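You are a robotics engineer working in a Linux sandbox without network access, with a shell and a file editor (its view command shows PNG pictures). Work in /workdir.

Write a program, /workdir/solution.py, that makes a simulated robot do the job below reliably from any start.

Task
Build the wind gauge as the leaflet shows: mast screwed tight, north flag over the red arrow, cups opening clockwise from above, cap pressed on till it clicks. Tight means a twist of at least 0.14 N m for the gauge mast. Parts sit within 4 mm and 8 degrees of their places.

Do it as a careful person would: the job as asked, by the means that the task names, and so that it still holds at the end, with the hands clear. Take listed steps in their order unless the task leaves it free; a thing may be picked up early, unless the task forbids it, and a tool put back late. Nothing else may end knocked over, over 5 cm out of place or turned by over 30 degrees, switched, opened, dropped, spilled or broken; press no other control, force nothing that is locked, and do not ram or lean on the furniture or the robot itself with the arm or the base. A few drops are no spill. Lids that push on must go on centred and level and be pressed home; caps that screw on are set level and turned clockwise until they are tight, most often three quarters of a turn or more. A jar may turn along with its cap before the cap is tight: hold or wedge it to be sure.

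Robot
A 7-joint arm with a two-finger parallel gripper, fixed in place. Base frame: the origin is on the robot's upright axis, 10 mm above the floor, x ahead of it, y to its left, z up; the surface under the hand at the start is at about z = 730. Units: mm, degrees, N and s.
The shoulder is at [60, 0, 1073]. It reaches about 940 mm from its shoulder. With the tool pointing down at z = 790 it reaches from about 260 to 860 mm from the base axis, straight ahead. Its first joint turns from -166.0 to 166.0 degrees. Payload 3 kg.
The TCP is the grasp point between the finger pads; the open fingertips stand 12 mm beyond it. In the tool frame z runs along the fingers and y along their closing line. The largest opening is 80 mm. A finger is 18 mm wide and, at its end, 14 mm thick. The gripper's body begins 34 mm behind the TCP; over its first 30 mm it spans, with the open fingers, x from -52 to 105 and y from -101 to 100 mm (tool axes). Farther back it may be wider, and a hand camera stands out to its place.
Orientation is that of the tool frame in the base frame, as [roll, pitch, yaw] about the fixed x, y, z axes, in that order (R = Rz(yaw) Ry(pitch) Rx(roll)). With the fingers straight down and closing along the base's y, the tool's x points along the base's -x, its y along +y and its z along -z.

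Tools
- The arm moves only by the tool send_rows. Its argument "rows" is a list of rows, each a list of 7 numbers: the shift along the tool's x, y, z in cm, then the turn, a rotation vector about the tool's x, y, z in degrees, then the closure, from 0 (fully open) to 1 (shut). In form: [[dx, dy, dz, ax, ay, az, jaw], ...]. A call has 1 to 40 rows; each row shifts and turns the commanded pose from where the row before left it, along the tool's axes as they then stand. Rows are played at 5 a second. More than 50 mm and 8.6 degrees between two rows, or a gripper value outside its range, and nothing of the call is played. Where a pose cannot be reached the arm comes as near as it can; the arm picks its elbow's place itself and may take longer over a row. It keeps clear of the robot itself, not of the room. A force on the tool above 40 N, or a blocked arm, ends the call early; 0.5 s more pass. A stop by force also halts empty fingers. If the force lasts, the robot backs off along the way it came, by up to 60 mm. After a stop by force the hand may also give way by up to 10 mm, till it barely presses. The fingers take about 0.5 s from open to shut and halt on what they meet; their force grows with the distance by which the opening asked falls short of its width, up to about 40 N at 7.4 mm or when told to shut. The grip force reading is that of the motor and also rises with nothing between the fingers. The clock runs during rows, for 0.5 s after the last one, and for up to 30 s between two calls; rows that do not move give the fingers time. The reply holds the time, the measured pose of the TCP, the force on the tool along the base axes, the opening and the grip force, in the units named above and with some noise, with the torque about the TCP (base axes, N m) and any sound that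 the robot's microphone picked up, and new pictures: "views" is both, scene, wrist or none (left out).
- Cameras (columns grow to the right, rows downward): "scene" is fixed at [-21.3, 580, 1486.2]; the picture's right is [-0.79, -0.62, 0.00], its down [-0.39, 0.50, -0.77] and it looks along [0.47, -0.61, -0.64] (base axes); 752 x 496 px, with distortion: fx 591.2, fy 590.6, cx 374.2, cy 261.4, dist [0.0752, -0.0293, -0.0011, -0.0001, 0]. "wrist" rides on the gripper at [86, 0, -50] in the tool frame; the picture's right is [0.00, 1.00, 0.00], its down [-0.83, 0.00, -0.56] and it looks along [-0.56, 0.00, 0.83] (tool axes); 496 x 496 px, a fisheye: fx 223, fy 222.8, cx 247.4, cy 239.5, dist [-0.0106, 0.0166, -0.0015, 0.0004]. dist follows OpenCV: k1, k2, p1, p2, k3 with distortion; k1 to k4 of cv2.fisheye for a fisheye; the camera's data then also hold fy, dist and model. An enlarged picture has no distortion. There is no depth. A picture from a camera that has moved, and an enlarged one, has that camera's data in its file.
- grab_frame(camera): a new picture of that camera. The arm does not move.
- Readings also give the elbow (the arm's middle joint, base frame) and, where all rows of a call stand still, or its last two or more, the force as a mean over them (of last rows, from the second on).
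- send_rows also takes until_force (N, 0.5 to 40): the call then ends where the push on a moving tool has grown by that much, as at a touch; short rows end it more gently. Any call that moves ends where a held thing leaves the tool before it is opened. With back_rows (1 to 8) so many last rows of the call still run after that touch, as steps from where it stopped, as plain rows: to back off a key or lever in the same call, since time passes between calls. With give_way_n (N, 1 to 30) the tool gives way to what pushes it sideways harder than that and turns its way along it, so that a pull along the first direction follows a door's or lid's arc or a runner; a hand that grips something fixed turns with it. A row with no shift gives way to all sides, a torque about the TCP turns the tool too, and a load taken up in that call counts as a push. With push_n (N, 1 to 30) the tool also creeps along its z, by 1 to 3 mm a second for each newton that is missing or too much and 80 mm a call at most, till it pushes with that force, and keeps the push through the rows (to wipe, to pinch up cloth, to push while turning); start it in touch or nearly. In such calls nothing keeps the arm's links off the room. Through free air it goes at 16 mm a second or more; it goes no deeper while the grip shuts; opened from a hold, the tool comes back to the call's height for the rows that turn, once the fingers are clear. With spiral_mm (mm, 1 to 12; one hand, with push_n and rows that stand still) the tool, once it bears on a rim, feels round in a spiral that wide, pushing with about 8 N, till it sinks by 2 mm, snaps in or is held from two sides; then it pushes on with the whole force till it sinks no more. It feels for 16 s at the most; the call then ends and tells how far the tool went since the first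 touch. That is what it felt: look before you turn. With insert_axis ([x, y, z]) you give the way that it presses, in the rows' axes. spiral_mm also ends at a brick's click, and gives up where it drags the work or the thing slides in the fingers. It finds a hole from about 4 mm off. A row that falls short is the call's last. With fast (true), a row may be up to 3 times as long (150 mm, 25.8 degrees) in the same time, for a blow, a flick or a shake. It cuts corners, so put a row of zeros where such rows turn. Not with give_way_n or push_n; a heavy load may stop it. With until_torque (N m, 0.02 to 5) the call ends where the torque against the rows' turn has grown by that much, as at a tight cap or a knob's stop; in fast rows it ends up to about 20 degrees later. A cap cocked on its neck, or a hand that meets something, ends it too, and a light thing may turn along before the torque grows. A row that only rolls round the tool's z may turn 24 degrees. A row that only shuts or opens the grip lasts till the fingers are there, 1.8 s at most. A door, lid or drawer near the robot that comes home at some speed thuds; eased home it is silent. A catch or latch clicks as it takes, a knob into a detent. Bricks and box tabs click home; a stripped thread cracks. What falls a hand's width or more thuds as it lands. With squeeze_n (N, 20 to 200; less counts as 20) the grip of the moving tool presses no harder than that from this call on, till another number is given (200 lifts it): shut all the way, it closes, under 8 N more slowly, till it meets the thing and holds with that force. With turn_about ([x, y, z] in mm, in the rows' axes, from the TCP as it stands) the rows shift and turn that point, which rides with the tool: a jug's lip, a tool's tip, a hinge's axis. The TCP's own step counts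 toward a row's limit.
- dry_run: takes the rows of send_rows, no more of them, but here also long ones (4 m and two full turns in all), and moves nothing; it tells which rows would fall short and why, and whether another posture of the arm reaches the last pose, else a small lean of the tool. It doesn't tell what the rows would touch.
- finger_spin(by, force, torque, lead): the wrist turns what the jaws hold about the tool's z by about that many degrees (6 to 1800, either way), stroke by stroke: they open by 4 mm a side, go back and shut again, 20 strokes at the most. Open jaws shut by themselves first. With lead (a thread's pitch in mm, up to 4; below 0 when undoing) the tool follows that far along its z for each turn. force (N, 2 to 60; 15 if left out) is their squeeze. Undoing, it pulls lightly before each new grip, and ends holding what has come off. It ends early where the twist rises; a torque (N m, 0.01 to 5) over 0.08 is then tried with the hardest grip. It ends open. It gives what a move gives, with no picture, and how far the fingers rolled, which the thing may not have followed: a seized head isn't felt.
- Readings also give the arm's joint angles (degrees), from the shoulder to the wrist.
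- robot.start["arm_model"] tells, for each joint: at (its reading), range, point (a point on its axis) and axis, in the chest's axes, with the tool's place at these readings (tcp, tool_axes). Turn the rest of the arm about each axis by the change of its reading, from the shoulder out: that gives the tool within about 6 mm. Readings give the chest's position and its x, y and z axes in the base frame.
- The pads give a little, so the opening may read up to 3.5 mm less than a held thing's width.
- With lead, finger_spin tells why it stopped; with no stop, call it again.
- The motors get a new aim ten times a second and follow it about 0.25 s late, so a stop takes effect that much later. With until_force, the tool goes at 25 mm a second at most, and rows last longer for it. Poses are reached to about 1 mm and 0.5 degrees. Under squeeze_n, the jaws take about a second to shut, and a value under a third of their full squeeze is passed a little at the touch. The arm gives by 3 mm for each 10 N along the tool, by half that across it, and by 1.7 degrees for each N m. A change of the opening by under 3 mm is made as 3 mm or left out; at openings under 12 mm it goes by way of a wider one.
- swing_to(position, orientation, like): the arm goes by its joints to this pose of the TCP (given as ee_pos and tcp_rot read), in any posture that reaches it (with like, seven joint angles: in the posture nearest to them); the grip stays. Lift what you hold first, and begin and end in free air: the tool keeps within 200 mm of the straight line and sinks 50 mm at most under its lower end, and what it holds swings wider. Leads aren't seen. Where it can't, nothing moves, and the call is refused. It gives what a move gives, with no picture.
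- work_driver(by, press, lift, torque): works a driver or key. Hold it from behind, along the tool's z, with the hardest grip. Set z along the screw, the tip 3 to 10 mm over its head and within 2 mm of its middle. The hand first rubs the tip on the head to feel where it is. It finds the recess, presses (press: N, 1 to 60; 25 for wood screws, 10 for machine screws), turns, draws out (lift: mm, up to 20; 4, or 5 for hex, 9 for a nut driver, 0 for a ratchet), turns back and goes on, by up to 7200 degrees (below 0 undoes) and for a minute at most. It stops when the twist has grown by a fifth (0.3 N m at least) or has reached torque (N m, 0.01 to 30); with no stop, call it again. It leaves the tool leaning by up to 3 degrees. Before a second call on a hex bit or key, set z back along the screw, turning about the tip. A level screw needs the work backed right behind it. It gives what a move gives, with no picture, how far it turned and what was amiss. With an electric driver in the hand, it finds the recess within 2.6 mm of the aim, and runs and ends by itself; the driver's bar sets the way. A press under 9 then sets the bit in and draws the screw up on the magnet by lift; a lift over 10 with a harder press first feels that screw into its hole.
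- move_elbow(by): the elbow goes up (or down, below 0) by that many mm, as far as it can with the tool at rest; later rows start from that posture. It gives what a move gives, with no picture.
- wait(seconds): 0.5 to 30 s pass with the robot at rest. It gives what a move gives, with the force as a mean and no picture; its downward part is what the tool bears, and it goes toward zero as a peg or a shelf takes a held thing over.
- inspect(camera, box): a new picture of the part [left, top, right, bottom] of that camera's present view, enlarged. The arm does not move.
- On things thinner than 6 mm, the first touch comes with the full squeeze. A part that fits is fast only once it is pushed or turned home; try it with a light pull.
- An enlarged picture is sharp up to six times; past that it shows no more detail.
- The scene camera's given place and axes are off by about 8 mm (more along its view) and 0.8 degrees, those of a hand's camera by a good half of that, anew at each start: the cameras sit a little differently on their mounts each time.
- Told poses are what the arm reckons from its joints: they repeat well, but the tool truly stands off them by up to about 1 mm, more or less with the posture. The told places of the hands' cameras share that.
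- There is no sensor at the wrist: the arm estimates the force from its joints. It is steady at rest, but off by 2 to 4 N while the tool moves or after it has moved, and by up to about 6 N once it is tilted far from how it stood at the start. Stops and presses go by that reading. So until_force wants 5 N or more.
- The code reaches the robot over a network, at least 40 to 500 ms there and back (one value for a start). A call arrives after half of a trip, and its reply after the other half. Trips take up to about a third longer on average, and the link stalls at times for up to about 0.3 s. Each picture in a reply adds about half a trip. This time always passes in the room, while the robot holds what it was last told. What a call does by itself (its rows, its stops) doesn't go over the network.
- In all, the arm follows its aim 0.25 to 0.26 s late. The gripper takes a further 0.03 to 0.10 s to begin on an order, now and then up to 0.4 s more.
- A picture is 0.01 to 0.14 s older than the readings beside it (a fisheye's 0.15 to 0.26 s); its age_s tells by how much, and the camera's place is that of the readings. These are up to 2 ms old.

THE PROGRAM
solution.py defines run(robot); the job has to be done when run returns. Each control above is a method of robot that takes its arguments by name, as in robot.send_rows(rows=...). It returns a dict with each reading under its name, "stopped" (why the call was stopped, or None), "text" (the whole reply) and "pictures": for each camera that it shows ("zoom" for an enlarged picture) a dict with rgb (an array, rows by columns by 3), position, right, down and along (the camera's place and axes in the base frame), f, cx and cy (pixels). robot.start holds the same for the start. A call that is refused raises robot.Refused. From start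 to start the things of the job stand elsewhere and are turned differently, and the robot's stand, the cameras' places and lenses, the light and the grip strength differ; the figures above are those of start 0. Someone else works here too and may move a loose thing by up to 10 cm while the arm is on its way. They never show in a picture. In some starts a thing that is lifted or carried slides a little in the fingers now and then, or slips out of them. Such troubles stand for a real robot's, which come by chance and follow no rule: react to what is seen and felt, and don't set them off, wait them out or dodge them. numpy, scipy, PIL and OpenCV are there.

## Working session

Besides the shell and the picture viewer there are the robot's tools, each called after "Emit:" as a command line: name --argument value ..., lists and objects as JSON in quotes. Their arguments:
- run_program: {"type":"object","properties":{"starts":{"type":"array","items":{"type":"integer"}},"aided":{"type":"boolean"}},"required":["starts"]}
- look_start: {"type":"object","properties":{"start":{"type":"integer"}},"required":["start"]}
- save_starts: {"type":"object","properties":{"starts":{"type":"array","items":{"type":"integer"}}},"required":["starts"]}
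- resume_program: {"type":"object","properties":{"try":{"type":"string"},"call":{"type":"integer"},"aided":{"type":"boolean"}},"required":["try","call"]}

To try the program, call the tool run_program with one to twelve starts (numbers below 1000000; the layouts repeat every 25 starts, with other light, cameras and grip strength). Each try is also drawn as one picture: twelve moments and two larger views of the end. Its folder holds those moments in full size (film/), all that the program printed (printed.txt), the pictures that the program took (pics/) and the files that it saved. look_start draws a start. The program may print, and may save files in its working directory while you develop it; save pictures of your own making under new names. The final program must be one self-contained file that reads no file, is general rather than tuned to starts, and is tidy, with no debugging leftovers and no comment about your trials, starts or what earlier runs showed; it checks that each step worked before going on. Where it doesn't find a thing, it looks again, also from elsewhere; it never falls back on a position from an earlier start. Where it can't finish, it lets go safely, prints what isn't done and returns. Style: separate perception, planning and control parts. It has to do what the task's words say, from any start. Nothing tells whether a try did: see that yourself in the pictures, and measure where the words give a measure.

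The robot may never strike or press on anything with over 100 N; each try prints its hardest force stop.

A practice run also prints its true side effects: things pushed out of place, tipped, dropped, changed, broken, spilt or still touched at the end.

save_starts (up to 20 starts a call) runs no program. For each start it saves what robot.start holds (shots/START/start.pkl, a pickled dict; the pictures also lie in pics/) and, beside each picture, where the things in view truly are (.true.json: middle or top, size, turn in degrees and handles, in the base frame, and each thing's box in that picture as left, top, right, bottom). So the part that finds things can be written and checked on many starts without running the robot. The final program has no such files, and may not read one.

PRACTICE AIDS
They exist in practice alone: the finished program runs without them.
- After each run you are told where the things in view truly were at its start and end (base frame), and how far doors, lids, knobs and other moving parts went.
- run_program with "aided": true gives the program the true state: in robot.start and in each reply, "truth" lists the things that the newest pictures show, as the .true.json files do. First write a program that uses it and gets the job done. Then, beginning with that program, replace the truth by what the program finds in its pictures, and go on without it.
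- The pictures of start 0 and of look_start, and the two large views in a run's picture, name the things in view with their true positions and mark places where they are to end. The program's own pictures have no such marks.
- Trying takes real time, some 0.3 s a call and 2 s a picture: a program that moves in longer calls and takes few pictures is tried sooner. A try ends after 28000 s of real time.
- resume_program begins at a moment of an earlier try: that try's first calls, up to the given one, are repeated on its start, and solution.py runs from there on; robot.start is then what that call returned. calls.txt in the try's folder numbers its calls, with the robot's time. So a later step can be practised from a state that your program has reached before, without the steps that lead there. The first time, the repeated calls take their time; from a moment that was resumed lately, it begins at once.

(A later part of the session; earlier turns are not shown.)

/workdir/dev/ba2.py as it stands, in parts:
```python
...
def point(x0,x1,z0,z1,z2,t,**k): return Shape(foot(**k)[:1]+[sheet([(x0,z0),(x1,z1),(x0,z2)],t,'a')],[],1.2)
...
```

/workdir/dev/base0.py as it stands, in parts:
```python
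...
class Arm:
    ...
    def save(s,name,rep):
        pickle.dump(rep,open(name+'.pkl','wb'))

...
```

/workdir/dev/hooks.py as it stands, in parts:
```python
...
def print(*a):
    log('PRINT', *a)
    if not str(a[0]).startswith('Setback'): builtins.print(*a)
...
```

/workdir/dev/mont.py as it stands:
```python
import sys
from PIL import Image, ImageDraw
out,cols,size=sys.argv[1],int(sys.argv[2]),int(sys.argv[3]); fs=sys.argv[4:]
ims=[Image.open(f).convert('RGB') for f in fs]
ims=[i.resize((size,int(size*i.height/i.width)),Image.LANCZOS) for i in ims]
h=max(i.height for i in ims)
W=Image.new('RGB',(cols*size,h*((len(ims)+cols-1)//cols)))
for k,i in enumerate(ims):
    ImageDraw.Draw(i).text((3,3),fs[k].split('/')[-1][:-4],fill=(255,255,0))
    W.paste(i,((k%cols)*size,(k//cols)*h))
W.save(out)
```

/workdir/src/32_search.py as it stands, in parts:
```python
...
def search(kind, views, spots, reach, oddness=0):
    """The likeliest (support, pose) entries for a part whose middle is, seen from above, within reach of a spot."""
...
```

```bash
cd /workdir && P=runs/036_start161/pics; python3 dev/mont.py /tmp/m2.png 3 640 $P/{957,970,978}_zoom.png; cat $P/978_zoom.json; echo; cat src/20_kit.py | sed -n 1,213p | grep -n -i -B1 -A12 "cup" | sed -n 1,150p
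```

```text
{"position": [614.1, 271.3, 1200.7], "right": [-0.7316, -0.6818, 0.002], "down": [-0.4368, 0.471, 0.7664], "along": [-0.5234, 0.5598, -0.6424], "f": 584.5, "cx": 247.5, "cy": 432.3, "age_s": 0.25}
12-BEARING_HEIGHT, SLEEVE_HEIGHT, CAP_HEIGHT = 10.0, 58.0, 20.0
13:CUP_RADIUS, CUP_CENTRE = 29.0, 38.0
14-BEARING_LEVEL = SQUARE_TOP + MAST_FOOT
15-BOOM_LEVEL = BEARING_LEVEL + BEARING_HEIGHT
16-SLEEVE_LEVEL = BOOM_LEVEL + HUB_HEIGHT
17-ROTOR_LEVEL = SLEEVE_LEVEL + SLEEVE_HEIGHT
18-MAST_TOP = SQUARE_TOP + MAST_LENGTH
19-CAP_LEVEL = MAST_TOP - 9.4
20-CROSS_REACH, BOOM_REACH, ROTOR_REACH = 75.0, 65.0, 70.0
21:CUP_AXIS = shift(z=CUP_CENTRE) @ turn("x", -90)
22-ARROW = Mark([(62.15, 0, 14.5), (29.9, 20.1, 14.5), (29.9, -20.1, 14.5)], UP, "red", depth=2.0)
23-LIGHT_SQUEEZE, FULL_SQUEEZE = 20.0, 200.0
24-# The snug twist marks the end of the mast's thread. With the tightening squeeze the pads slip
25-# on its foot at about 0.2 N m, which is tight and does the thread no harm.
26-SNUG_TWIST, TIGHTENING_SQUEEZE = 0.085, 30.0
27-
28-
29-def span(width):
30-    return -width / 2, width / 2
31-
32-
33-def base_shape():
--
75-
76:def cup_shape():
77:    """The cup opens toward -y."""
78:    return footed_shape([lathe([(CUP_RADIUS, -9.6), (CUP_RADIUS, 6.1)], "red", 40).moved(CUP_AXIS),
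79:                         lathe([(CUP_RADIUS - 1.2, 6.1), (21.5, 11.6)], "steel", 40).moved(CUP_AXIS),
80:                         lathe([(CUP_RADIUS - 0.3, -9.7), (CUP_RADIUS - 0.3, -9.0)], "steel", 40).moved(CUP_AXIS)])
81-
82-
83-@dataclass
84-class Hold:
85-    """Two opposite sides of a part that the pads can take.
86-
87-    The pads close along the frame's y. In its x-z plane, patch is where they may
88-    touch, and each anchor is a place for their middle: (x, z, cost).
89-    A rough hold has no patch: the part settles between the pads as it will.
90-    """
91-    frame: np.ndarray
92-    width: float
--
188-NORTH, EAST, SOUTH, WEST = FLAGS
189:CUP = Kind("wind cup", cup_shape(), 360,
190:           round_holds(CUP_RADIUS, (-9.6, 6.1), [(-2, 0)], CUP_AXIS) + foot_holds(),
191-           (ON_SIDE, turn("x", -90), np.eye(4)))
192-SPINNERS = (BOOM, ROTOR)
193:KINDS = [CROSS, BOOM, ROTOR, MAST, TAIL, POINTER, CUP, CUP, CUP, *FLAGS, SLEEVE, CAP, BEARING]
194-
195-# The tray that carries the base, in the base's frame: x is north, the rim is on the side of +y.
196-TABLE_LEVEL, TRAY_FRONT = -9.0, -210.0
197-HOLDERS = ([shift(165 + 72 * k, -45) for k in range(4)] + [shift(180 + 95 * k, 55) for k in range(3)]
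198-           + [shift(210, -144), shift(330, -144)])
199-HOLDER = Kind("holder", Shape([box(span(18), span(12), (0, ARM_HEIGHT))],
200-                              [Mark(rectangle(10.45, 4.45, ARM_HEIGHT), UP)], 1.5), 180)
201-MAST_RING = shift(100, -150)
202-FITTINGS = [(Shape([box(span(109), (114, 120), (0, 12))], spacing=3.0), shift(109 * (k - 3.5))) for k in range(8)]
203-FITTINGS += [(Shape([lathe([(3, 0), (3, 20)], sides=8)], spacing=2.0), shift(-160, -105)),
204-             (Shape([lathe([(18, 0), (18, 20.5)], sides=16)], spacing=2.0), MAST_RING)]
205-GROUND = [box(span(872), (TRAY_FRONT, 120), (-60, 0)), box(span(1200), (-255, 600), (-90, TABLE_LEVEL))]
```

View /tmp/m2.png

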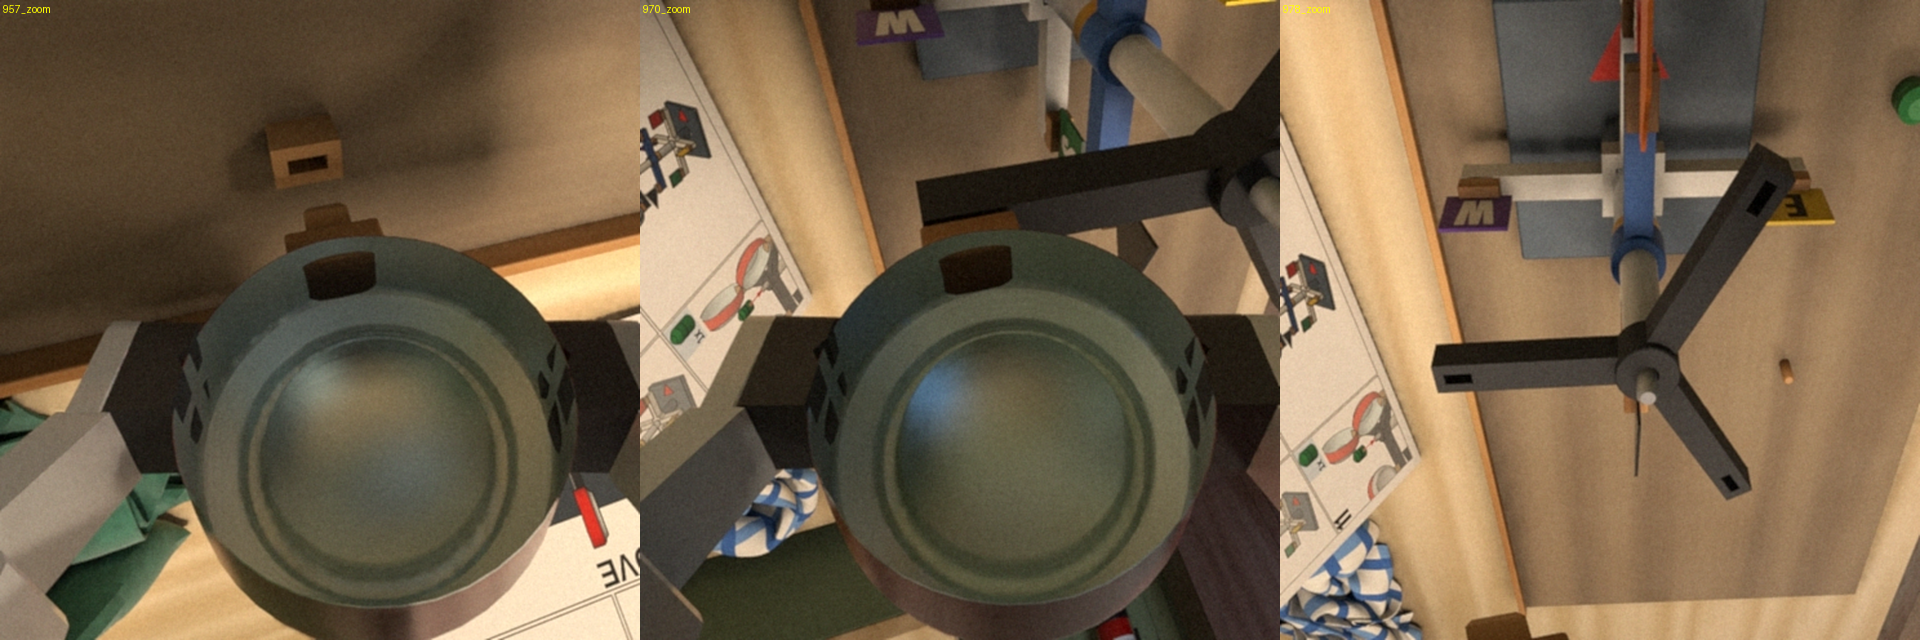

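```bash
cd /workdir && cat src/40_arm.py; grep -n -A6 "def release_opening" src/*; cat src/50_control.py
```

```text
# =============================================================================
# Planning: the arm's kinematics
# =============================================================================

JOINT_MARGIN = 4.0
STRAIGHTEST_ELBOW = 34.0
JOINT_EASE = np.array([1, 1, 0.4, 1, 1, 1, 1.5])
JOINT_EFFORT = np.array([1, 1, 1, 1, 0.5, 0.5, 0.3])


class Kinematics:
    """Forward and inverse kinematics of the arm, for many postures at once."""

    def __init__(self, start):
        model = start["arm_model"]
        chest = pose(start["chest position"], np.array(start["chest axes"]).T)
        self.rest = np.array(model["at"], float)
        self.low, self.high = np.array(model["range"], float).T
        self.points = apply(chest, model["point"])
        self.axes = unit(model["axis"]) @ chest[:3, :3].T
        self.tool = chest @ pose(model["tcp"], np.array(model["tool_axes"]).T)
        self.shoulder = self.points[0]
        self._wrist = apply(inverse(self.tool), self.points[6])
        self._length = np.linalg.norm(np.diff(self.points[[0, 3, 5, 6]], axis=0), axis=1).sum()
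        self._cross = np.array([np.cross(np.eye(3), axis) for axis in self.axes])

    def chain(self, joints):
        """For n postures: each joint's point and axis, and the tool's pose."""
        angles = np.radians(np.atleast_2d(joints) - self.rest)[..., None, None]
        turns = np.eye(3) + np.sin(angles) * self._cross + (1 - np.cos(angles)) * (self._cross @ self._cross)
        count = len(turns)
        R, point = np.broadcast_to(np.eye(3), (count, 3, 3)), np.tile(self.shoulder, (count, 1))
        points, axes = np.empty((count, 7, 3)), np.empty((count, 7, 3))
        links = np.diff(np.r_[self.points, self.tool[None, :3, 3]], axis=0)
        for j in range(7):
            points[:, j], axes[:, j] = point, R @ self.axes[j]
            R = R @ turns[:, j]
            point = point + R @ links[j]
        tools = np.tile(np.eye(4), (count, 1, 1))
        tools[:, :3, :3], tools[:, :3, 3] = R @ self.tool[:3, :3], point
        return points, axes, tools

    def tool_at(self, joints):
        return self.chain(joints)[2][0]

    def may_reach(self, tool):
        """A quick test that rules out poses far beyond the arm's length."""
        return np.linalg.norm(apply(tool, self._wrist) - self.shoulder) < self._length

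    def solve(self, targets, seeds, rounds=40):
        """Postures near the seeds that reach the targets, and which of them do."""
        joints = np.array(np.atleast_2d(seeds), float)
        targets = np.broadcast_to(targets, (len(joints), 4, 4))
        low, high = self.low + JOINT_MARGIN, self.high - JOINT_MARGIN
        low[3] = STRAIGHTEST_ELBOW
        reached = np.zeros(len(joints), bool)
        for _ in range(rounds):
            busy = np.flatnonzero(~reached)
            if len(busy) == 0:
                break
            q, goal = joints[busy], targets[busy]
            points, axes, tools = self.chain(q)
            twist = Rotation.from_matrix(goal[:, :3, :3] @ tools[:, :3, :3].transpose(0, 2, 1)).as_rotvec()
            error = np.c_[(goal[:, :3, 3] - tools[:, :3, 3]) / 300, twist]
            size = np.linalg.norm(error, axis=1)
            reached[busy] = size < 1e-3
            J = np.concatenate([np.cross(axes, tools[:, None, :3, 3] - points) / 300, axes], axis=2)
            push = (J @ error[..., None])[..., 0]
            ease = JOINT_EASE * ~(((q <= low) & (push < 0)) | ((q >= high) & (push > 0)))
            eased = J * ease[..., None]
            damping = (2e-5 + 0.02 * size ** 2)[:, None, None] * np.eye(6)
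            step = np.degrees(eased @ np.linalg.solve(J.transpose(0, 2, 1) @ eased + damping, error[..., None]))[..., 0]
            step *= np.minimum(1, 25 / np.maximum(np.abs(step).max(axis=1, keepdims=True), 1e-9))
            joints[busy] = np.clip(q + step, low, high)
        return joints, reached

    def seeds(self, target):
        """Elbow-up postures that face the target, to start the search from."""
        bearing = heading(target[:3, 3] - 200 * target[:3, 2] - self.shoulder)
        seeds = np.array([[bearing - 0.7 * swivel, 25, swivel, 100, 0, 55, 0] for swivel in (0, -35, 35)], float)
        for seed, tool in zip(seeds, self.chain(seeds)[2]):
            swing = np.cross(tool[:3, 2], target[:3, 2])
            aligned = from_vector(np.r_[0, 0, 0, unit(swing) * angle_between(tool[:3, 2], target[:3, 2])]) @ tool
            roll = heading(aligned[:3, :3].T @ target[:3, 0])
            centre = (self.low[6] + self.high[6]) / 2
            seed[6] = centre + wrap(roll - centre)
        return seeds

    def strain(self, joints):
        """How awkward postures are: near a limit, stretched out, or with the elbow swung aside."""
        joints = np.atleast_2d(joints)
        room = np.minimum(joints - self.low, self.high - joints)
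        room[:, 3] = np.minimum(room[:, 3], joints[:, 3] - STRAIGHTEST_ELBOW + 3)
        cramp = np.sum(np.maximum(1 - room / 25, 0) ** 2, axis=1)
        return 3 * cramp + (joints[:, 2] / 70) ** 2 + (joints[:, 4] / 150) ** 2

    def postures(self, targets):
        """For each target the postures that reach it, the easiest first."""
        if len(targets) == 0:
            return []
        seeds = np.array([self.seeds(target) for target in targets])
        count = seeds.shape[1]
        joints, reached = self.solve(np.repeat(np.array(targets), count, axis=0), seeds.reshape(-1, 7))
        found = [q[ok] for q, ok in zip(joints.reshape(-1, count, 7), reached.reshape(-1, count))]
        return [q[np.argsort(self.strain(q))] if len(q) else q for q in found]
src/44_planner.py:189:def release_opening(hold):
src/44_planner.py-190-    return float(np.clip(hold.width + 8, 13, 80))
src/44_planner.py-191-
src/44_planner.py-192-
src/44_planner.py-193-def seat_goals(kind, seats, cost=0.0):
src/44_planner.py-194-    return [Goal(seat.pose @ shift(z=drop) @ twin, seat.depth - drop + HEADROOM, cost + drop / 20, seat)
src/44_planner.py-195-            for seat in seats for twin in kind.twins() for drop in seat.drops]


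# =============================================================================
# Control: the arm and the cameras
# =============================================================================

class Setback(Exception):
    """A step has not gone as planned."""


class NoWay(Setback):
    """The arm can't get to a pose."""


class Knock(Setback):
    """The hand has met something where nothing should be."""


class Lost(Setback):
    """A search of the whole bench hasn't shown a part."""


class Arm:
    """The robot's moves, in poses of the base frame, and its newest readings."""
    ROW_TIME, MOST_ROWS = 0.2, 40

    def __init__(self, robot):
        self.robot = robot
        self.sounds = ""
        self._read(robot.start)
        self.closure = self._closure(self.opening)

    def _read(self, reply):
        self.tool = pose(reply["ee_pos"], Rotation.from_euler("xyz", reply["tcp_rot"], degrees=True).as_matrix())
        self.joints = np.array(reply["joint angles"], float)
        self.force = np.array(reply["force"], float)
        self.opening = reply["opening"]
        self.stopped = reply.get("stopped")
        self.text = reply.get("text", "")  # dev
        self.sounds += "".join(line for line in reply.get("text", "").splitlines() if line.startswith("heard"))

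    @staticmethod
    def _closure(opening):
        return float(np.clip(1 - opening / 80, 0, 1))

    def play(self, rows, **options):
        """Plays rows of shifts in mm and turns; tells whether they were stopped."""
        rows = [[*(float(v) / 10 for v in row[:3]), *map(float, row[3:]), self.closure] for row in rows]
        for first in range(0, len(rows), self.MOST_ROWS):
            self._read(self.robot.send_rows(rows=rows[first:first + self.MOST_ROWS], **options))
            if self.stopped:
                break
        return bool(self.stopped)

    def glide(self, *targets, speed, **options):
        """Moves the tool along straight lines; tells whether it was stopped."""
        rows, here = [], self.tool
        for target in targets:
            change = to_vector(inverse(here) @ target)
            count = int(max(np.linalg.norm(change[:3]) / (speed * self.ROW_TIME), np.linalg.norm(change[3:]) / 4)) + 1
            steps = [from_vector(change * k / count) for k in range(count + 1)]
            rows += [to_vector(inverse(a) @ b) for a, b in zip(steps, steps[1:])]
            here = target
        return self.play(rows, **options)

    def feel(self, *targets, speed=25, force=9):
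        """Moves slowly until the tool meets something; tells whether it did."""
        return self.glide(*targets, speed=speed, until_force=force)

    def nudge(self, *vectors, **options):
        """Feels its way along the vectors, one after the other, without turning."""
        return self.feel(*(shift(*way) @ self.tool for way in np.cumsum(vectors, axis=0)), **options)

    def swing(self, tool, posture):
        angles = Rotation.from_matrix(tool[:3, :3]).as_euler("xyz", degrees=True)
        self._read(self.robot.swing_to(position=tool[:3, 3].tolist(), orientation=angles.tolist(),
                                       like=posture.tolist()))

    def set_opening(self, opening, squeeze=FULL_SQUEEZE):
        self.closure = self._closure(opening)
        self.play([np.zeros(6)], squeeze_n=squeeze)

    def settle(self):
        self._read(self.robot.wait(seconds=0.5))

    def spin(self, **options):
        self._read(self.robot.finger_spin(**options))
        self.closure = self._closure(self.opening)


class Cameras:
    """Takes enlarged pictures."""

    def __init__(self, robot, arm):
        self.robot, self.arm = robot, arm
        self.lenses = robot.start["pictures"]
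        self.told_mount = inverse(arm.tool) @ camera_pose(self.lenses["wrist"])
        self.error, self.gains = np.eye(4), np.ones(3)

    @property
    def mount(self):
        return self.told_mount @ self.error

    def scene(self):
        height, width = self.lenses["scene"]["rgb"].shape[:2]
        picture = self.robot.inspect(camera="scene", box=[0, 0, width, height])["pictures"]["zoom"]
        return View(picture, camera_pose(picture))

    def wrist(self, point, radius):
        """A view of the ball about the point."""
        lens = self.lenses["wrist"]
        centre = apply(inverse(self.arm.tool @ self.mount), point)
        right = unit(np.cross((0, 1, 0), centre))
        down = np.cross(unit(centre), right)
        pixels = lens_pixels(lens, centre + radius * np.array([right, -right, down, -down]))
        size = np.array(lens["rgb"].shape[1::-1])
        window = np.r_[np.clip(pixels.min(axis=0), 0, size - 40), np.clip(pixels.max(axis=0), 40, size)]
        picture = self.robot.inspect(camera="wrist", box=window.round().astype(int).tolist())["pictures"]["zoom"]
        return View(picture, camera_pose(picture) @ self.error, self.gains)


class Mover:
    """Carries out the router's ways, and keeps track of what the hand holds."""

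    def __init__(self, arm, router):
        self.arm, self.router = arm, router
        self.part = self.held = None
        self.came_from = arm.tool

    @property
    def load(self):
        return Load(self.arm.opening, self.part and self.part.kind.shape, self.held)

    def withdraw(self):
        """Brings the hand into free air. Until a clear way shows, it feels its way up, then back the way it came."""
        for step in range(12):
            tool = self.arm.tool
            gate = self.router.gate(tool, self.arm.joints, self.load)
            if gate is not None:
                break
            self.arm.nudge(20 * (way_out(tool) if step < 2 else unit((self.came_from - tool)[:3, 3] + 5 * step * UP)))
        else:
            raise Setback("there is no clear way out for the hand")
        if gap(gate[0], self.arm.tool)[0] > 10 and self.arm.glide(gate[0], speed=60):
            raise Setback("the hand met something on its way out")

    def travel(self, posture):
        """Swings through free air to the posture."""
        self.withdraw()
        for _ in range(8):
            path = self.router.swings(self.arm.joints, posture, self.load)
            if path is None:
                break
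            try:
                for stop in path:
                    self.arm.swing(self.router.kinematics.tool_at(stop), stop)
                    if self.arm.stopped:
                        raise Setback("a swing was stopped")
                return
            except self.arm.robot.Refused:
                self.router.refused.append((self.arm.joints, stop))
        raise NoWay("the arm has no way to a pose")

    def hover(self, approach):
        """Goes along the approach up to its last leg."""
        self.travel(approach.posture)
        self.came_from = self.arm.tool
        if self.arm.feel(approach.poses[1]):
            raise Knock("the hand met something on its way in")
```

```bash
cd /workdir; sed -n 83,150p src/20_kit.py; for r in 027 028 029 030 031 035; do for d in runs/${r}_start*; do echo -n "$d: "; grep -a "shut" $d/printed.txt | grep -a " 58" | awk '{for(i=1;i<=NF;i++) if($i=="shut") printf "%s ", $(i+1)}'; echo; done; done 2>/dev/null | head -70
```

```text
@dataclass
class Hold:
    """Two opposite sides of a part that the pads can take.

    The pads close along the frame's y. In its x-z plane, patch is where they may
    touch, and each anchor is a place for their middle: (x, z, cost).
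    A rough hold has no patch: the part settles between the pads as it will.
    """
    frame: np.ndarray
    width: float
    patch: np.ndarray = None
    anchors: list = ()
    squeeze: float = FULL_SQUEEZE

    @property
    def is_rough(self):
        return self.patch is None


def patch(xs, zs):
    return np.array(list(itertools.product(*(np.arange(low, high + 0.01, 0.5 if xs[0] == xs[1] else 2)
                                             for low, high in (xs, zs)))))


def arm_holds(count, length):
    anchors = [(x, 7, 0.5) for x in np.linspace(28, length - 9, 4)]
    return [Hold(T, 12.0, patch((16, length), (0, ARM_HEIGHT)), anchors) for T in spoke_turns(count)]


def round_holds(radius, heights, anchors, frame=np.eye(4)):
    return [Hold(frame @ turn("z", angle), 2 * radius, patch((0, 0), heights), [(0, z, cost) for z, cost in anchors])
            for angle in range(0, 180, 15)]


def foot_holds():
    return [Hold(turn("z", 90), 20.0, patch((-5, 5), (0, 8)), [(0, -2.5, 1.0)]),
            Hold(turn("z", 90), 10.0, patch((-2, 2), (-10, 0)), [(0, -10.5, 2.0)])]


@dataclass(eq=False)
class Kind:
    """A kind of part.

    It looks the same after a turn of period degrees about its z; 0 stands for round.
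    rests are the ways in which it usually lies, falls those after a tumble.
    Let go in one of its teeters, it drops back into its rest.
    """
    name: str
    shape: Shape
    period: float
    holds: list = ()
    rests: tuple = (np.eye(4),)
    falls: tuple = ()
    teeters: tuple = ()

    def twins(self, step=30):
        """The turns that leave the part looking the same."""
        return [turn("z", angle) for angle in np.arange(0, 360, self.period or step)]

    @property
    def has_tenon(self):
        return self.shape.low[2] < -1


def flag_kind(name, paint):
    edges = Hold(turn("z", 90), 32.0, patch((0, 0), (8, 40)), [(0, z, 0.5) for z in (13, 18, 24, 30, 35)],
                 LIGHT_SQUEEZE)
    faces = Hold(np.eye(4), 1.6, patch((-16, 16), (12, 40)), [(0, 30, 0)])
runs/027_start51: 
runs/027_start52: 
runs/027_start53: 
runs/027_start57: 
runs/027_start61: 
runs/027_start62: 
runs/027_start65: 
runs/027_start66: 
runs/027_start68: 
runs/027_start69: 
runs/027_start70: 
runs/027_start73: 
runs/028_start72: 
runs/028_start75: 
runs/028_start77: 
runs/028_start81: 
runs/028_start82: 
runs/028_start85: 
runs/028_start87: 
runs/028_start89: 
runs/028_start92: 
runs/028_start94: 
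runs/028_start96: 
runs/028_start99: 
runs/029_start75: 
runs/030_start100: 
runs/030_start102: 
runs/030_start103: 
runs/030_start107: 
runs/030_start113: 
runs/030_start114: 
runs/030_start117: 
runs/030_start119: 
runs/030_start120: 
runs/030_start122: 
runs/030_start123: 
runs/030_start124: 
runs/031_start101: 
runs/031_start104: 
runs/031_start105: 
runs/031_start106: 
runs/031_start108: 
runs/031_start109: 
runs/031_start110: 
runs/031_start111: 
runs/031_start112: 
runs/031_start121: 
runs/031_start148: 
runs/031_start149: 
runs/035_start169: 
runs/035_start194: 
runs/035_start195: 
```

```bash
cd /workdir && grep -a -n -A14 "PLAN wind cup" runs/035_start195/printed.txt | cut -c1-190 | tail -40
```

```text
(no output)
```

```bash
cd /workdir && ls runs/035_start195 | head -20; ls runs/035_start195/* -d | wc -l; cat dev/ev.sh; f=$(ls runs/035_start195/*log* | head -1); grep -a -n -A22 "PLAN.*cup" $f | cut -c1-190 | tail -30
```

```text
calls.txt
film
film.png
io.txt
log.txt
ov
pics
printed.txt
solution.py
9
#!/bin/bash
# ev.sh RUN [first last] : events, one line
awk -v a=${2:-0} -v b=${3:-99999} '$1>=a && $1<=b' /workdir/runs/$1/log.txt | grep -E "${P:-PRINT|SOUND|PLAN|REFUSED|False}" | cut -d' ' -f1,3- | sed 's/ tcp.*//; s/PRINT Setback: /!! /; s/PLAN //; s/REFUSED.*/REFUSED/; s/compass //; s/vane //g; s/wind //; s/three-armed //; s/gauge //; s/spacer //; s/brass //' | cut -c1-90 | awk '{k=$0; sub(/^[0-9]+ /,"",k); if(k!=p) print; p=k}' | tr '\n' ';'; echo
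345-1178 2567 #176 held wind cup 0.61 [0.1 0 -0 -0.2 -0 -0.1] 56.00
346-1179 2572 #177 carrier three-armed rotor 0.77 [-0.2 0.2 0.1 -0.8 -0.3 0.4]
347-1180 2576 home [-0.6 0.6 -3.9] [-4.9 3.1 -0.4] None
348-1189 2592 #178 measure three-armed rotor 0.88 [0.2 -0.5 -0.1 -1.3 -1 0]
349-1195 2599 #179 measure wind cup 0.64 [0.3 -0.1 -0.2 -0.1 0.2 -0.2]
350-1195 2599 MOUNTED wind cup True [0.3 -0.2 0.3]
351-1201 2616 #180 examine wind cup 0.65
352:1201 2617 PLAN wind cup -> three-armed rotor h9 c2.3 +45>-58 tcp[1.5 6.1 39.5]
353-1207 2630 #181 measure three-armed rotor 0.89 [0.3 -0.1 0.2 -0.4 -0.6 -0.2]
354-1212 2636 #182 hover wind cup 0.62 [0.1 0 0.6 -0 -0.3 -0]
355-1215 2646 shut 55.70 58.00 [-0.7 -0.4 0.4 -0.1 0.5 -0]
356-1218 2657 #183 held wind cup 0.67 [-0.3 0 0.8 -0.1 0.4 -0] 55.70
357-1219 2662 REFUSED swing_to it found no way there; nothing moved [20.5 52.1 8.1 51.6 38.5 115 -178.7]
358-1224 2682 #184 held wind cup 0.62 [-0.1 -0.1 -0 0.1 0 -0] 55.70
359-1225 2687 #185 carrier three-armed rotor 0.81 [-0.1 -0 0 -0.2 -0.1 1.1]
360-1228 2691 align [-0.6 0.2 3] 0.34 [-1.4 2.7 -1.8]
361-1229 2701 enter [0.6 -0.1 -13] [-0.7 2.8 -2.4] None
362-1231 2710 #186 held wind cup 0.61 [-0.1 0.1 -0.1 -0 -0 0.1] 55.70
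363-1232 2721 #187 carrier three-armed rotor 0.90 [0.1 0.3 -0 1.3 -0.6 1.7]
364-1233 2726 home [0.7 -0.5 -3.5] [-1 4.2 0.4] None
365-1242 2738 #188 measure three-armed rotor 0.85 [0.1 -0.1 -0.3 0.8 -0.2 -0.3]
366-1248 2745 #189 measure wind cup 0.68 [0.2 -0.1 -0.3 0.1 0.2 -0.8]
367-1248 2745 MOUNTED wind cup True [0.2 -0.3 0.8]
368-1255 2751 #190 examine mast cap 0.98
369-1255 2755 PLAN mast cap -> gauge mast h2 c1.4 +5>+4 tcp[0.2 0.1 13.1]
370-1262 2763 #191 measure gauge mast 0.79 [-0 0.1 -0.2 -0 0 -0]
371-1268 2770 #192 hover mast cap 0.93 [0.1 0.5 0 -0 0 -0]
372-1271 2777 shut 17.10 18 [0.2 0.1 0.2 -0 -0 -0.1]
373-1274 2781 #193 held mast cap 0.87 [0 -0 -0 0 -0 -0] 17.10
374-1281 2796 #194 held mast cap 0.89 [-0.1 0 -0.2 0 0.1 0] 17.10
```

```bash
cd /workdir && cat > /tmp/cups.py <<'E'
import glob,re
tot=0;bad=0
for f in sorted(glob.glob('runs/0[23]*_start*/log.txt')):
    L=open(f,errors='ignore').read().splitlines()
    out=[]
    for i,l in enumerate(L):
        m=re.search(r' shut ([\d.]+) 58',l)
        if m:
            # outcome
            res='?';home=False;rot=[]
            for k in L[i+1:i+120]:
                if ' home ' in k: home=True
                if 'PLAN' in k: res='plan' + ('HOME' if home else '');break
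                if 'MOUNTED' in k: res='ok' if 'True' in k else 'no';break
                if 'Setback' in k: res='sb'+ ('HOME' if home else '');break
            out.append(f"{m.group(1)}:{res}"); tot+=home; bad+='HOME' in res
    if out: print(f[5:-8],' '.join(out))
print(tot,bad)
E
python3 /tmp/cups.py | tail -70
```

```text
025_start32 56.40:plan 56.20:ok 57.90:ok 55.90:ok
025_start33 57.40:planHOME 57.80:plan 57.80:plan 57.80:sb
025_start36 57.50:ok 55.80:ok 57.50:ok
025_start38 57.60:plan 55.80:planHOME 55.80:sbHOME 57.30:planHOME 55.80:plan 57.30:planHOME
025_start39 55.80:ok 57.40:plan 57.60:ok
025_start45 56.00:plan 55.80:ok 55.80:ok 57.60:ok
025_start48 56.50:ok 57.60:sb 57.60:ok 57.20:ok
026_start25 57.50:plan 57.70:ok 55.90:ok 58.00:ok
026_start29 55.90:plan 57.70:ok 55.90:ok 55.90:ok
026_start30 55.70:plan 56.00:ok 55.80:ok 57.40:planHOME 57.20:ok
026_start31 56.00:ok 56.00:ok 56.00:plan 57.80:ok
026_start33 55.80:ok 57.60:ok 57.80:plan 56.30:ok
026_start34 55.80:ok 55.80:ok 57.90:ok
026_start35 55.80:plan 55.80:ok 57.70:ok 57.70:ok
026_start38 57.60:ok 57.60:sb 56.10:ok 55.80:ok
026_start39 55.70:sbHOME 57.40:plan 55.80:ok 57.30:ok 56.30:ok
026_start42 57.60:ok 55.70:plan 55.90:ok 57.60:planHOME 56.40:ok
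026_start46 55.90:sb 56.00:plan 56.10:ok 57.90:ok 57.80:ok
026_start49 55.90:ok 56.00:ok 56.00:ok
027_start51 55.10:ok 55.70:plan 57.70:ok 55.70:ok
027_start53 55.90:ok 55.90:ok 56.10:plan 55.90:ok
027_start57 56.40:plan 56.10:sb
027_start61 56.30:planHOME 56.30:ok 55.70:ok 57.70:ok
027_start62 57.70:ok 57.70:ok 56.00:plan 56.00:ok
027_start65 57.80:sb 56.00:ok 56.00:ok 56.00:planHOME 57.40:ok
027_start66 56.00:ok 55.90:ok 57.70:ok
027_start68 55.40:plan 55.90:ok 55.90:ok 56.10:ok
027_start70 57.50:plan 55.90:ok 55.90:ok 57.20:planHOME 57.20:ok
027_start73 56.20:ok 57.60:ok 55.80:ok
028_start72 57.40:plan 56.40:ok 57.80:ok 55.90:plan 55.90:sb 56.40:ok
028_start75 55.50:plan 56.10:ok 56.10:ok 56.70:plan 57.90:ok
028_start77 55.80:ok 57.60:ok 57.60:plan 55.80:ok
028_start81 56.20:ok 58.00:ok 56.20:planHOME 57.20:ok
028_start82 56.50:plan
028_start85 55.80:plan 57.70:ok 57.70:ok 56.10:ok
028_start87 56.00:ok 57.80:ok 55.90:ok
028_start89 55.90:plan 55.80:ok 55.70:ok 56.40:ok
028_start92 57.80:ok 57.40:planHOME 57.10:ok 55.80:sb 55.80:plan 57.10:planHOME 56.40:ok
028_start94 57.80:ok 56.10:plan 57.80:sb 57.80:ok 56.10:ok
028_start96 56.00:ok 57.40:plan 57.70:ok 57.70:ok
028_start99 57.70:plan 55.80:ok 55.80:ok 57.70:ok
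030_start100 57.00:plan 55.80:ok 55.80:ok 57.60:ok
030_start102 56.00:ok 56.00:plan 56.00:ok 57.60:ok
030_start103 55.90:ok 55.90:ok 55.90:plan 57.50:ok
030_start107 56.40:plan 56.40:sb 56.20:ok 57.90:ok 57.80:ok
030_start113 55.90:ok 57.70:ok 55.90:ok
030_start114 57.80:plan 56.00:ok 56.00:ok 57.80:ok
030_start117 57.80:ok 57.80:planHOME 57.40:ok 56.10:plan 57.80:planHOME 55.80:sb 55.80:planHOME 57.40:ok
030_start119 57.60:ok 56.00:plan 57.60:ok 57.60:ok
030_start120 57.80:plan 56.00:ok 56.00:ok 56.00:ok
030_start122 57.70:plan 56.60:ok 56.20:plan 57.70:ok 57.70:ok
030_start123 57.80:ok 57.80:sb 55.90:ok
030_start124 55.90:ok 57.80:sb 55.90:ok 57.50:ok
031_start101 57.60:ok 55.70:plan 56.30:ok 55.70:ok
031_start104 55.80:plan 57.60:ok 57.60:ok 55.80:ok
031_start105 56.00:plan 57.80:ok 57.80:ok 57.50:sb 56.00:ok
031_start106 56.10:ok 55.80:ok 55.80:ok
031_start108 55.90:ok 56.00:sb 57.60:ok 57.60:ok
031_start109 56.00:ok 56.00:ok 57.70:ok
031_start110 56.00:plan 57.80:ok 57.80:sb 56.00:ok 56.00:ok
031_start111 57.20:ok 57.80:sb 57.80:ok 58.00:ok
031_start112 57.70:ok 57.70:ok 55.80:ok
031_start121 55.90:ok 57.70:ok 57.50:plan 56.40:ok
031_start148 57.80:ok 58.30:ok 57.50:ok
031_start149 57.60:plan 55.90:ok 55.80:sb 57.40:ok 56.10:ok
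033_start101 57.60:sb 56.00:plan 57.60:ok 55.70:plan 57.60:ok 55.40:planHOME 55.70:ok
035_start169 55.90:plan 55.90:ok
035_start194 56.00:ok 56.00:plan 57.80:ok 56.00:sb 56.00:planHOME 56.00:ok
035_start195 57.70:plan 56.00:ok 56.00:ok 55.70:ok
219 19
```

```bash
cd /workdir && cat > /tmp/cups.py <<'E'
import glob,re
tot=0
for f in sorted(glob.glob('runs/0[123]*_start*/log.txt')):
    L=open(f,errors='ignore').read().splitlines()
    for i,l in enumerate(L):
        m=re.search(r' shut ([\d.]+) 58',l)
        if m:
            home=False
            for k in L[i+1:i+120]:
                if ' home ' in k: home=True
                if 'PLAN' in k or 'MOUNTED' in k: break
                if home and 'Setback' in k: print(f,m.group(1),k[:100]);break
                if home and 'SOUND' in k: print(f,m.group(1),k[:100]);break
                mm=re.search(r'measure wind cup ([\d.]+)',k)
                if home and mm:
                    tot+=1
                    if float(mm.group(1))<0.45: print(f,m.group(1),k[:100])
                    break
print(tot)
E
python3 /tmp/cups.py | tail -40; grep -a -n -B1 -A8 "^1233 " runs/035_start195/io.txt | cut -c1-260 | head -20
```

```text
runs/018_start0/log.txt 57.60 1009 2220 SOUND ['heard: thud']
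runs/018_start0/log.txt 57.60 1074 2373 SOUND ['heard: thud']
runs/018_start1/log.txt 56.10 998 2420 #146 measure wind cup 0.43 [-0.3 0.7 0.3 -1.7 0.5 1.1]
runs/018_start11/log.txt 57.60 925 1742 #140 measure wind cup 0.06 [-1.1 0.2 -0.1 -0.5 1.8 3.6]
runs/018_start11/log.txt 56.40 1072 2035 SOUND ['heard: thud']
runs/019_start12/log.txt 56.00 1517 8260 #198 measure wind cup 0.44 [-0.1 0.2 -2.1 -2 1.5 1.2]
runs/019_start4/log.txt 56.20 1324 4105 SOUND ['heard: thud, thud']
runs/025_start26/log.txt 55.90 1227 2940 #191 measure wind cup 0.36 [-0.2 1 -0.5 -1.3 -0.1 -0.5]
runs/025_start38/log.txt 55.80 1615 3758 PRINT Setback: the hand has no way to take the vane tail.
runs/026_start35/log.txt 57.70 1080 2869 #166 measure wind cup 0.44 [-0 0.7 0 -0.9 0 0.1]
runs/026_start38/log.txt 57.60 1542 4007 #265 measure wind cup 0.42 [0.2 1.2 0.2 -1.3 0.2 0.5]
runs/026_start39/log.txt 55.70 1035 3136 PRINT Setback: the hand has no way to take the wind cup.
runs/027_start61/log.txt 56.30 960 2773 SOUND ['heard: thud']
runs/031_start149/log.txt 57.40 1236 4770 #198 measure wind cup 0.44 [0 1 1.2 -0.9 0.1 -0]
runs/035_start194/log.txt 56.00 1107 2334 #165 measure wind cup 0.38 [-0 -0.1 0.2 0.3 -0.1 0]
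245
1232-1232 inspect {'camera': 'wrist', 'box': '[68 5 381 314]'} -> 0.52 times; it has an f, cx and cy of its own
1233:1233 send_rows {'rows': (4, '[2.2 3 2.2 0 0 0]'), 'until_force': 10} -> t: 2474.3 / ee_pos: [581.2, 407.1, 996.1] / tcp_rot: [-128.0, 31.3, 47.3] / force: [-1.0, 4.2, 0.4] / torque: [0.08, -0.11, 0.36] / opening: 55.7 / gripper_force: 37.4 / joint angles:
1234-1234 send_rows {'rows': (1, '[0 0 0 0 0 0]'), 'squeeze_n': 200.0} -> t: 2475.5 / ee_pos: [581.1, 407.0, 995.0] / tcp_rot: [-128.0, 31.3, 47.4] / force: [-0.8, 3.7, -1.0] / mean force: [-0.94, 3.86, -0.54] / torque: [-0.02, -0.08, 0.48] / opening: 65.8 / g
1235-1235 send_rows {'rows': (5, '[-17.6 0 -17.8 0 0 0]'), 'until_force': 12} -> t: 2477.3 / ee_pos: [586.0, 391.2, 1014.0] / tcp_rot: [-128.0, 31.3, 47.3] / force: [-0.1, 2.6, -1.7] / torque: [-0.07, 0.14, 0.24] / opening: 65.8 / gripper_force: 0.1 / joint an
1236-1236 send_rows {'rows': (5, '[-31 2.1 -36.6 0 0 0]')} -> t: 2479.2 / ee_pos: [596.5, 359.6, 1047.7] / tcp_rot: [-128.0, 31.3, 47.3] / force: [-0.9, 3.2, -1.8] / torque: [0.02, 0.11, 0.08] / opening: 65.8 / gripper_force: 0.0 / joint angles: [15.2, 53.1, 1
1237-1237 swing_to {'position': '[622.2 430.3 1167.3]', 'orientation': '[-180 16 -46.4]', 'like': '[31.1 33.8 2.8 56.5 14.2 92.5 -99.8]'} -> t: 2482.3 / ee_pos: [622.2, 429.9, 1167.1] / tcp_rot: [180.0, 15.9, -46.5] / force: [-0.6, 0.8, -1.0] / torque: [-0.01,
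1238-1238 wait {'seconds': 0.5} -> t: 2483.6 / ee_pos: [622.2, 429.9, 1167.1] / tcp_rot: [180.0, 16.0, -46.5] / force: [-0.6, 0.6, -0.9] / mean force: [-0.58, 0.62, -0.92] / torque: [-0.02, 0.02, -0.04] / opening: 65.8 / gripper_force: 0.1 / joint angles: [31.
1239-1239 inspect {'camera': 'wrist', 'box': '[169 107 326 262]'} -> 2.64 times; it has an f, cx and cy of its own
1240-1240 swing_to {'position': '[488.6 575.2 1145.7]', 'orientation': '[147.8 -2.5 45.1]', 'like': '[65.4 37.6 -5.5 56.3 -28.2 93.1 -163.5]'} -> t: 2486.7 / ee_pos: [488.6, 575.2, 1145.9] / tcp_rot: [147.7, -2.3, 45.1] / force: [1.7, 0.6, -1.1] / torque: [-0.
1241-1241 wait {'seconds': 0.5} -> t: 2487.9 / ee_pos: [488.4, 574.8, 1145.9] / tcp_rot: [147.8, -2.5, 45.1] / force: [1.0, -0.1, -0.7] / mean force: [1.07, -0.17, -0.72] / torque: [0.01, 0.39, -0.27] / opening: 65.8 / gripper_force: 0.3 / joint angles: [63.2,
```

```bash
cd /workdir && s(){ awk -v a=$2 -v b=$3 '$1>=a && $1<=b' runs/$1/io.txt | sed 's/joint angles.*elbow[^/]*//; s/ee_pos//; s/tcp_rot[^/]*//; s/chest.*axes[^/]*//; s/mean force[^/]*//' | cut -c1-250; echo; }; s 027_start61 953 961; grep -a -E "^9[456][0-9] " runs/027_start61/log.txt | cut -c1-130; grep -a -E "^(9[4-9][0-9]|10[0-3][0-9]) " runs/026_start39/log.txt | grep -v stock | cut -c1-130 | head -30
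```

```text
953 send_rows {'rows': (2, '[0 -0.5 3.2 0 0 0]'), 'until_force': 9} -> t: 1716.3 / : [532.1, 434.5, 1013.1] / / force: [-2.4, 1.1, -0.8] / torque: [-0.09, -0.3, 0.03] / opening: 56.0 / gripper_force: 43.0 / / joints allow a turn about the tool's z of
954 send_rows {'rows': (2, '[0.8 -0.7 2.8 0 0 0]'), 'until_force': 9} -> t: 1717.4 / : [531.3, 435.0, 1010.5] / / force: [-1.8, -0.3, -1.2] / torque: [0.14, -0.25, 0.03] / opening: 56.0 / gripper_force: 42.8 / / joints allow a turn about the tool's z
955 send_rows {'rows': (17, '[1 -3 15.7 0 0 0]'), 'until_force': 7} -> t: 1721.5 / : [531.4, 435.0, 993.1] / / force: [-0.8, 1.0, -1.0] / torque: [-0.06, -0.13, 0.09] / opening: 56.0 / gripper_force: 42.5 / / joints allow a turn about the tool's z of
956 wait {'seconds': 0.5} -> t: 1722.7 / : [531.4, 435.1, 993.4] / / force: [-0.8, 1.0, -1.0] / / torque: [-0.06, -0.14, 0.09] / opening: 56.0 / gripper_force: 42.7 / / 
957 inspect {'camera': 'wrist', 'box': '[140 190 333 382]'} -> 2.03 times; it has an f, cx and cy of its own
958 inspect {'camera': 'wrist', 'box': '[0 123 247 398]'} -> 0.52 times; it has an f, cx and cy of its own
959 send_rows {'rows': (3, '[0.3 -0.7 3.5 0 0 0]'), 'until_force': 10} -> t: 1728.5 / : [531.5, 435.2, 990.5] / / force: [-2.1, 0.9, 1.5] / torque: [-0.07, -0.27, 0.02] / opening: 56.0 / gripper_force: 41.9 / / joints allow a turn about the tool's z 
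960 send_rows {'rows': (1, '[0 0 0 0 0 0]'), 'squeeze_n': 200.0} -> t: 1729.6 / : [531.5, 434.9, 989.3] / / force: [-2.1, 0.5, -1.3] / / torque: [-0.03, -0.18, 0.0] / opening: 66.1 / gripper_force: 0.1 / / joints allow a turn about the tool's z of: [
961 send_rows {'rows': (6, '[-2 0 -24.9 0 0 0]'), 'until_force': 12} -> t: 1731.5 / : [527.9, 431.9, 1014.8] / / force: [-2.3, 1.3, -1.0] / torque: [-0.16, -0.22, 0.05] / opening: 66.1 / gripper_force: 0.0 / / joints allow a turn about the tool's z o

940 2679 enter [0.2 0.7 -4.1] [-2.7 0.2 1.4] stopped in row 15: the force on the tool changed by as much as was asked; the command
943 2698 #141 held wind cup 0.55 [-0 -0.1 0 -0 0 -0] 56.00
944 2704 #142 carrier three-armed rotor 0.84 [-0.7 0.2 -0 0.1 0.2 -0.3]
946 2706 align [-0.2 -0 3.1] 0.45 [-2.3 1.8 -1]
947 2714 enter [-0.1 -0.1 -3.9] [-1.8 0.7 2.1] stopped in row 14: the force on the tool changed by as much as was asked; the comma
950 2727 #143 held wind cup 0.59 [0.6 -0 0.3 -0.5 0.8 0.6] 56.00
951 2732 #144 carrier three-armed rotor 0.82 [-0.1 0.1 -0 -0.1 0.1 0]
954 2735 align [-0.3 0.2 3.4] 0.22 [-1.8 -0.3 -1.2]
955 2742 enter [-0.2 0.2 -14] [-0.8 1 -1] None
957 2758 #145 held wind cup 0.60 [-0 -0 -0.2 0 0.1 -0] 56.00
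958 2768 #146 carrier three-armed rotor 0.86 [-0 0.1 -0 0.1 0.7 1.1]
959 2771 home [-0.1 0.5 -3.3] [-2.1 0.9 1.5] None
960 2773 SOUND ['heard: thud']
968 2783 #147 measure three-armed rotor 0.92 [0.1 -0.4 0.2 -0.2 -0.6 0.2]
945 2802 #145 measure gauge mast 0.82 [-0.2 -0 0.1 0 -0 -0]
951 2810 #146 hover three-armed rotor 0.93 [0.1 0.3 0 -0 0 0]
954 2818 shut 11.20 12.00 [0.6 0.6 0.4 0 0.1 0]
957 2824 #147 held three-armed rotor 0.88 [0.1 -0.4 0 0 -0.1 0.1] 11.20
963 2836 #148 held three-armed rotor 0.82 [-0.4 0 -0.3 -0 0.4 -0] 11.20
963 2836 #149 carrier gauge mast 0.65 [0.1 0.1 -0 -0 0 0]
965 2839 align [-0.6 0.3 3.3] 0.46 [0.6 -0.4 1.7]
966 2843 enter [-0.1 0.1 -7.8] [1.7 0 0.7] None
967 2846 down [-0.5 -0 3.2] [1.3 -0.1 2.4] None
968 2850 home [-0.1 0.1 0.8] [0.2 0.2 8.5] None
977 2862 #150 measure gauge mast 0.70 [-0.3 -0 -0 0 -0 -0]
983 2869 #151 measure three-armed rotor 0.87 [-0.1 -0.4 0.4 -0 -0 0.1]
983 2869 MOUNTED three-armed rotor True [0.4 0.4 0]
989 2879 #152 examine wind cup 0.60
995 2947 #153 examine wind cup 0.73
995 2987 PLAN wind cup -> holder h5 c3.6 -25>+65 tcp[-0.3 -13.4 39.2]
1001 3011 #154 measure holder 0.97 [-0.4 0.3 -0.1 0 -0 0.1]
1006 3019 #155 hover wind cup 0.67 [-0.1 0 -0.2 -0 -0 -0.1]
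1009 3027 shut 55.70 58.00 [-0.3 0.4 -0.2 0.2 0 0.2]
1012 3034 #156 held wind cup 0.29 [0.2 -0.1 0.8 0.1 -1.8 -0.2] 55.70
1018 3057 #157 held wind cup 0.57 [-2 -0 0.5 -0.1 1.4 0.3] 55.70
1018 3057 #158 carrier holder 0.42 [-0 -0.3 -0 0 -0 -0]
1021 3061 align [0.2 0.8 2.9] 0.37 [2.3 -1.2 -1.1]
1022 3068 enter [-0.1 -0.4 -12.6] [5 -1.8 0.2] None
1023 3073 home [-0.3 -0.4 -2.2] [3.8 -1.3 3.1] None
1032 3087 #159 examine wind cup 0.67
1035 3136 PRINT Setback: the hand has no way to take the wind cup.
```

```bash
cd /workdir && P=runs/036_start161/pics; cat $P/957_zoom.json; echo; cat $P/964_zoom.json; echo; cat $P/978_zoom.json; echo; cat $P/981_zoom.json; echo; python3 - <<'E'
from PIL import Image
import glob
P='runs/036_start161/pics/'
a=Image.open(P+'978_zoom.png'); print(a.size, Image.open(P+'964_zoom.png').size)
w,h=a.size
out=Image.new('RGB',(1800,600))
out.paste(a.crop((100,h-100,250,h)).resize((900,600),Image.LANCZOS),(0,0))
b=Image.open(P+'970_zoom.png').convert('RGB').point(lambda v:min(255,int(v*1.8)))
out.paste(b.crop((90,220,200,370)).resize((440,600),Image.LANCZOS),(900,0))
out.paste(b.crop((380,220,490,370)).resize((440,600),Image.LANCZOS),(1350,0))
out.save('/tmp/m3.png')
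E
```

```text
{"position": [597.3, 229.7, 892.5], "right": [-0.6752, 0.6882, 0.2656], "down": [0.695, 0.473, 0.5416], "along": [0.2471, 0.5502, -0.7976], "f": 421.3, "cx": 290.8, "cy": 126.2, "age_s": 0.219}
{"position": [601.7, 380.9, 1083.6], "right": [-0.705, -0.6669, 0.2412], "down": [-0.4628, 0.6904, 0.5561], "along": [-0.5373, 0.2805, -0.7954], "f": 425.5, "cx": 288.3, "cy": 119.4, "age_s": 0.227}
{"position": [614.1, 271.3, 1200.7], "right": [-0.7316, -0.6818, 0.002], "down": [-0.4368, 0.471, 0.7664], "along": [-0.5234, 0.5598, -0.6424], "f": 584.5, "cx": 247.5, "cy": 432.3, "age_s": 0.25}
{"position": [436.5, 231.1, 1200.2], "right": [-0.6403, 0.6892, 0.3391], "down": [0.6809, 0.3051, 0.6658], "along": [0.3554, 0.6573, -0.6646], "f": 583.3, "cx": 244.0, "cy": 434.3, "age_s": 0.231}
(496, 496) (496, 496)
```

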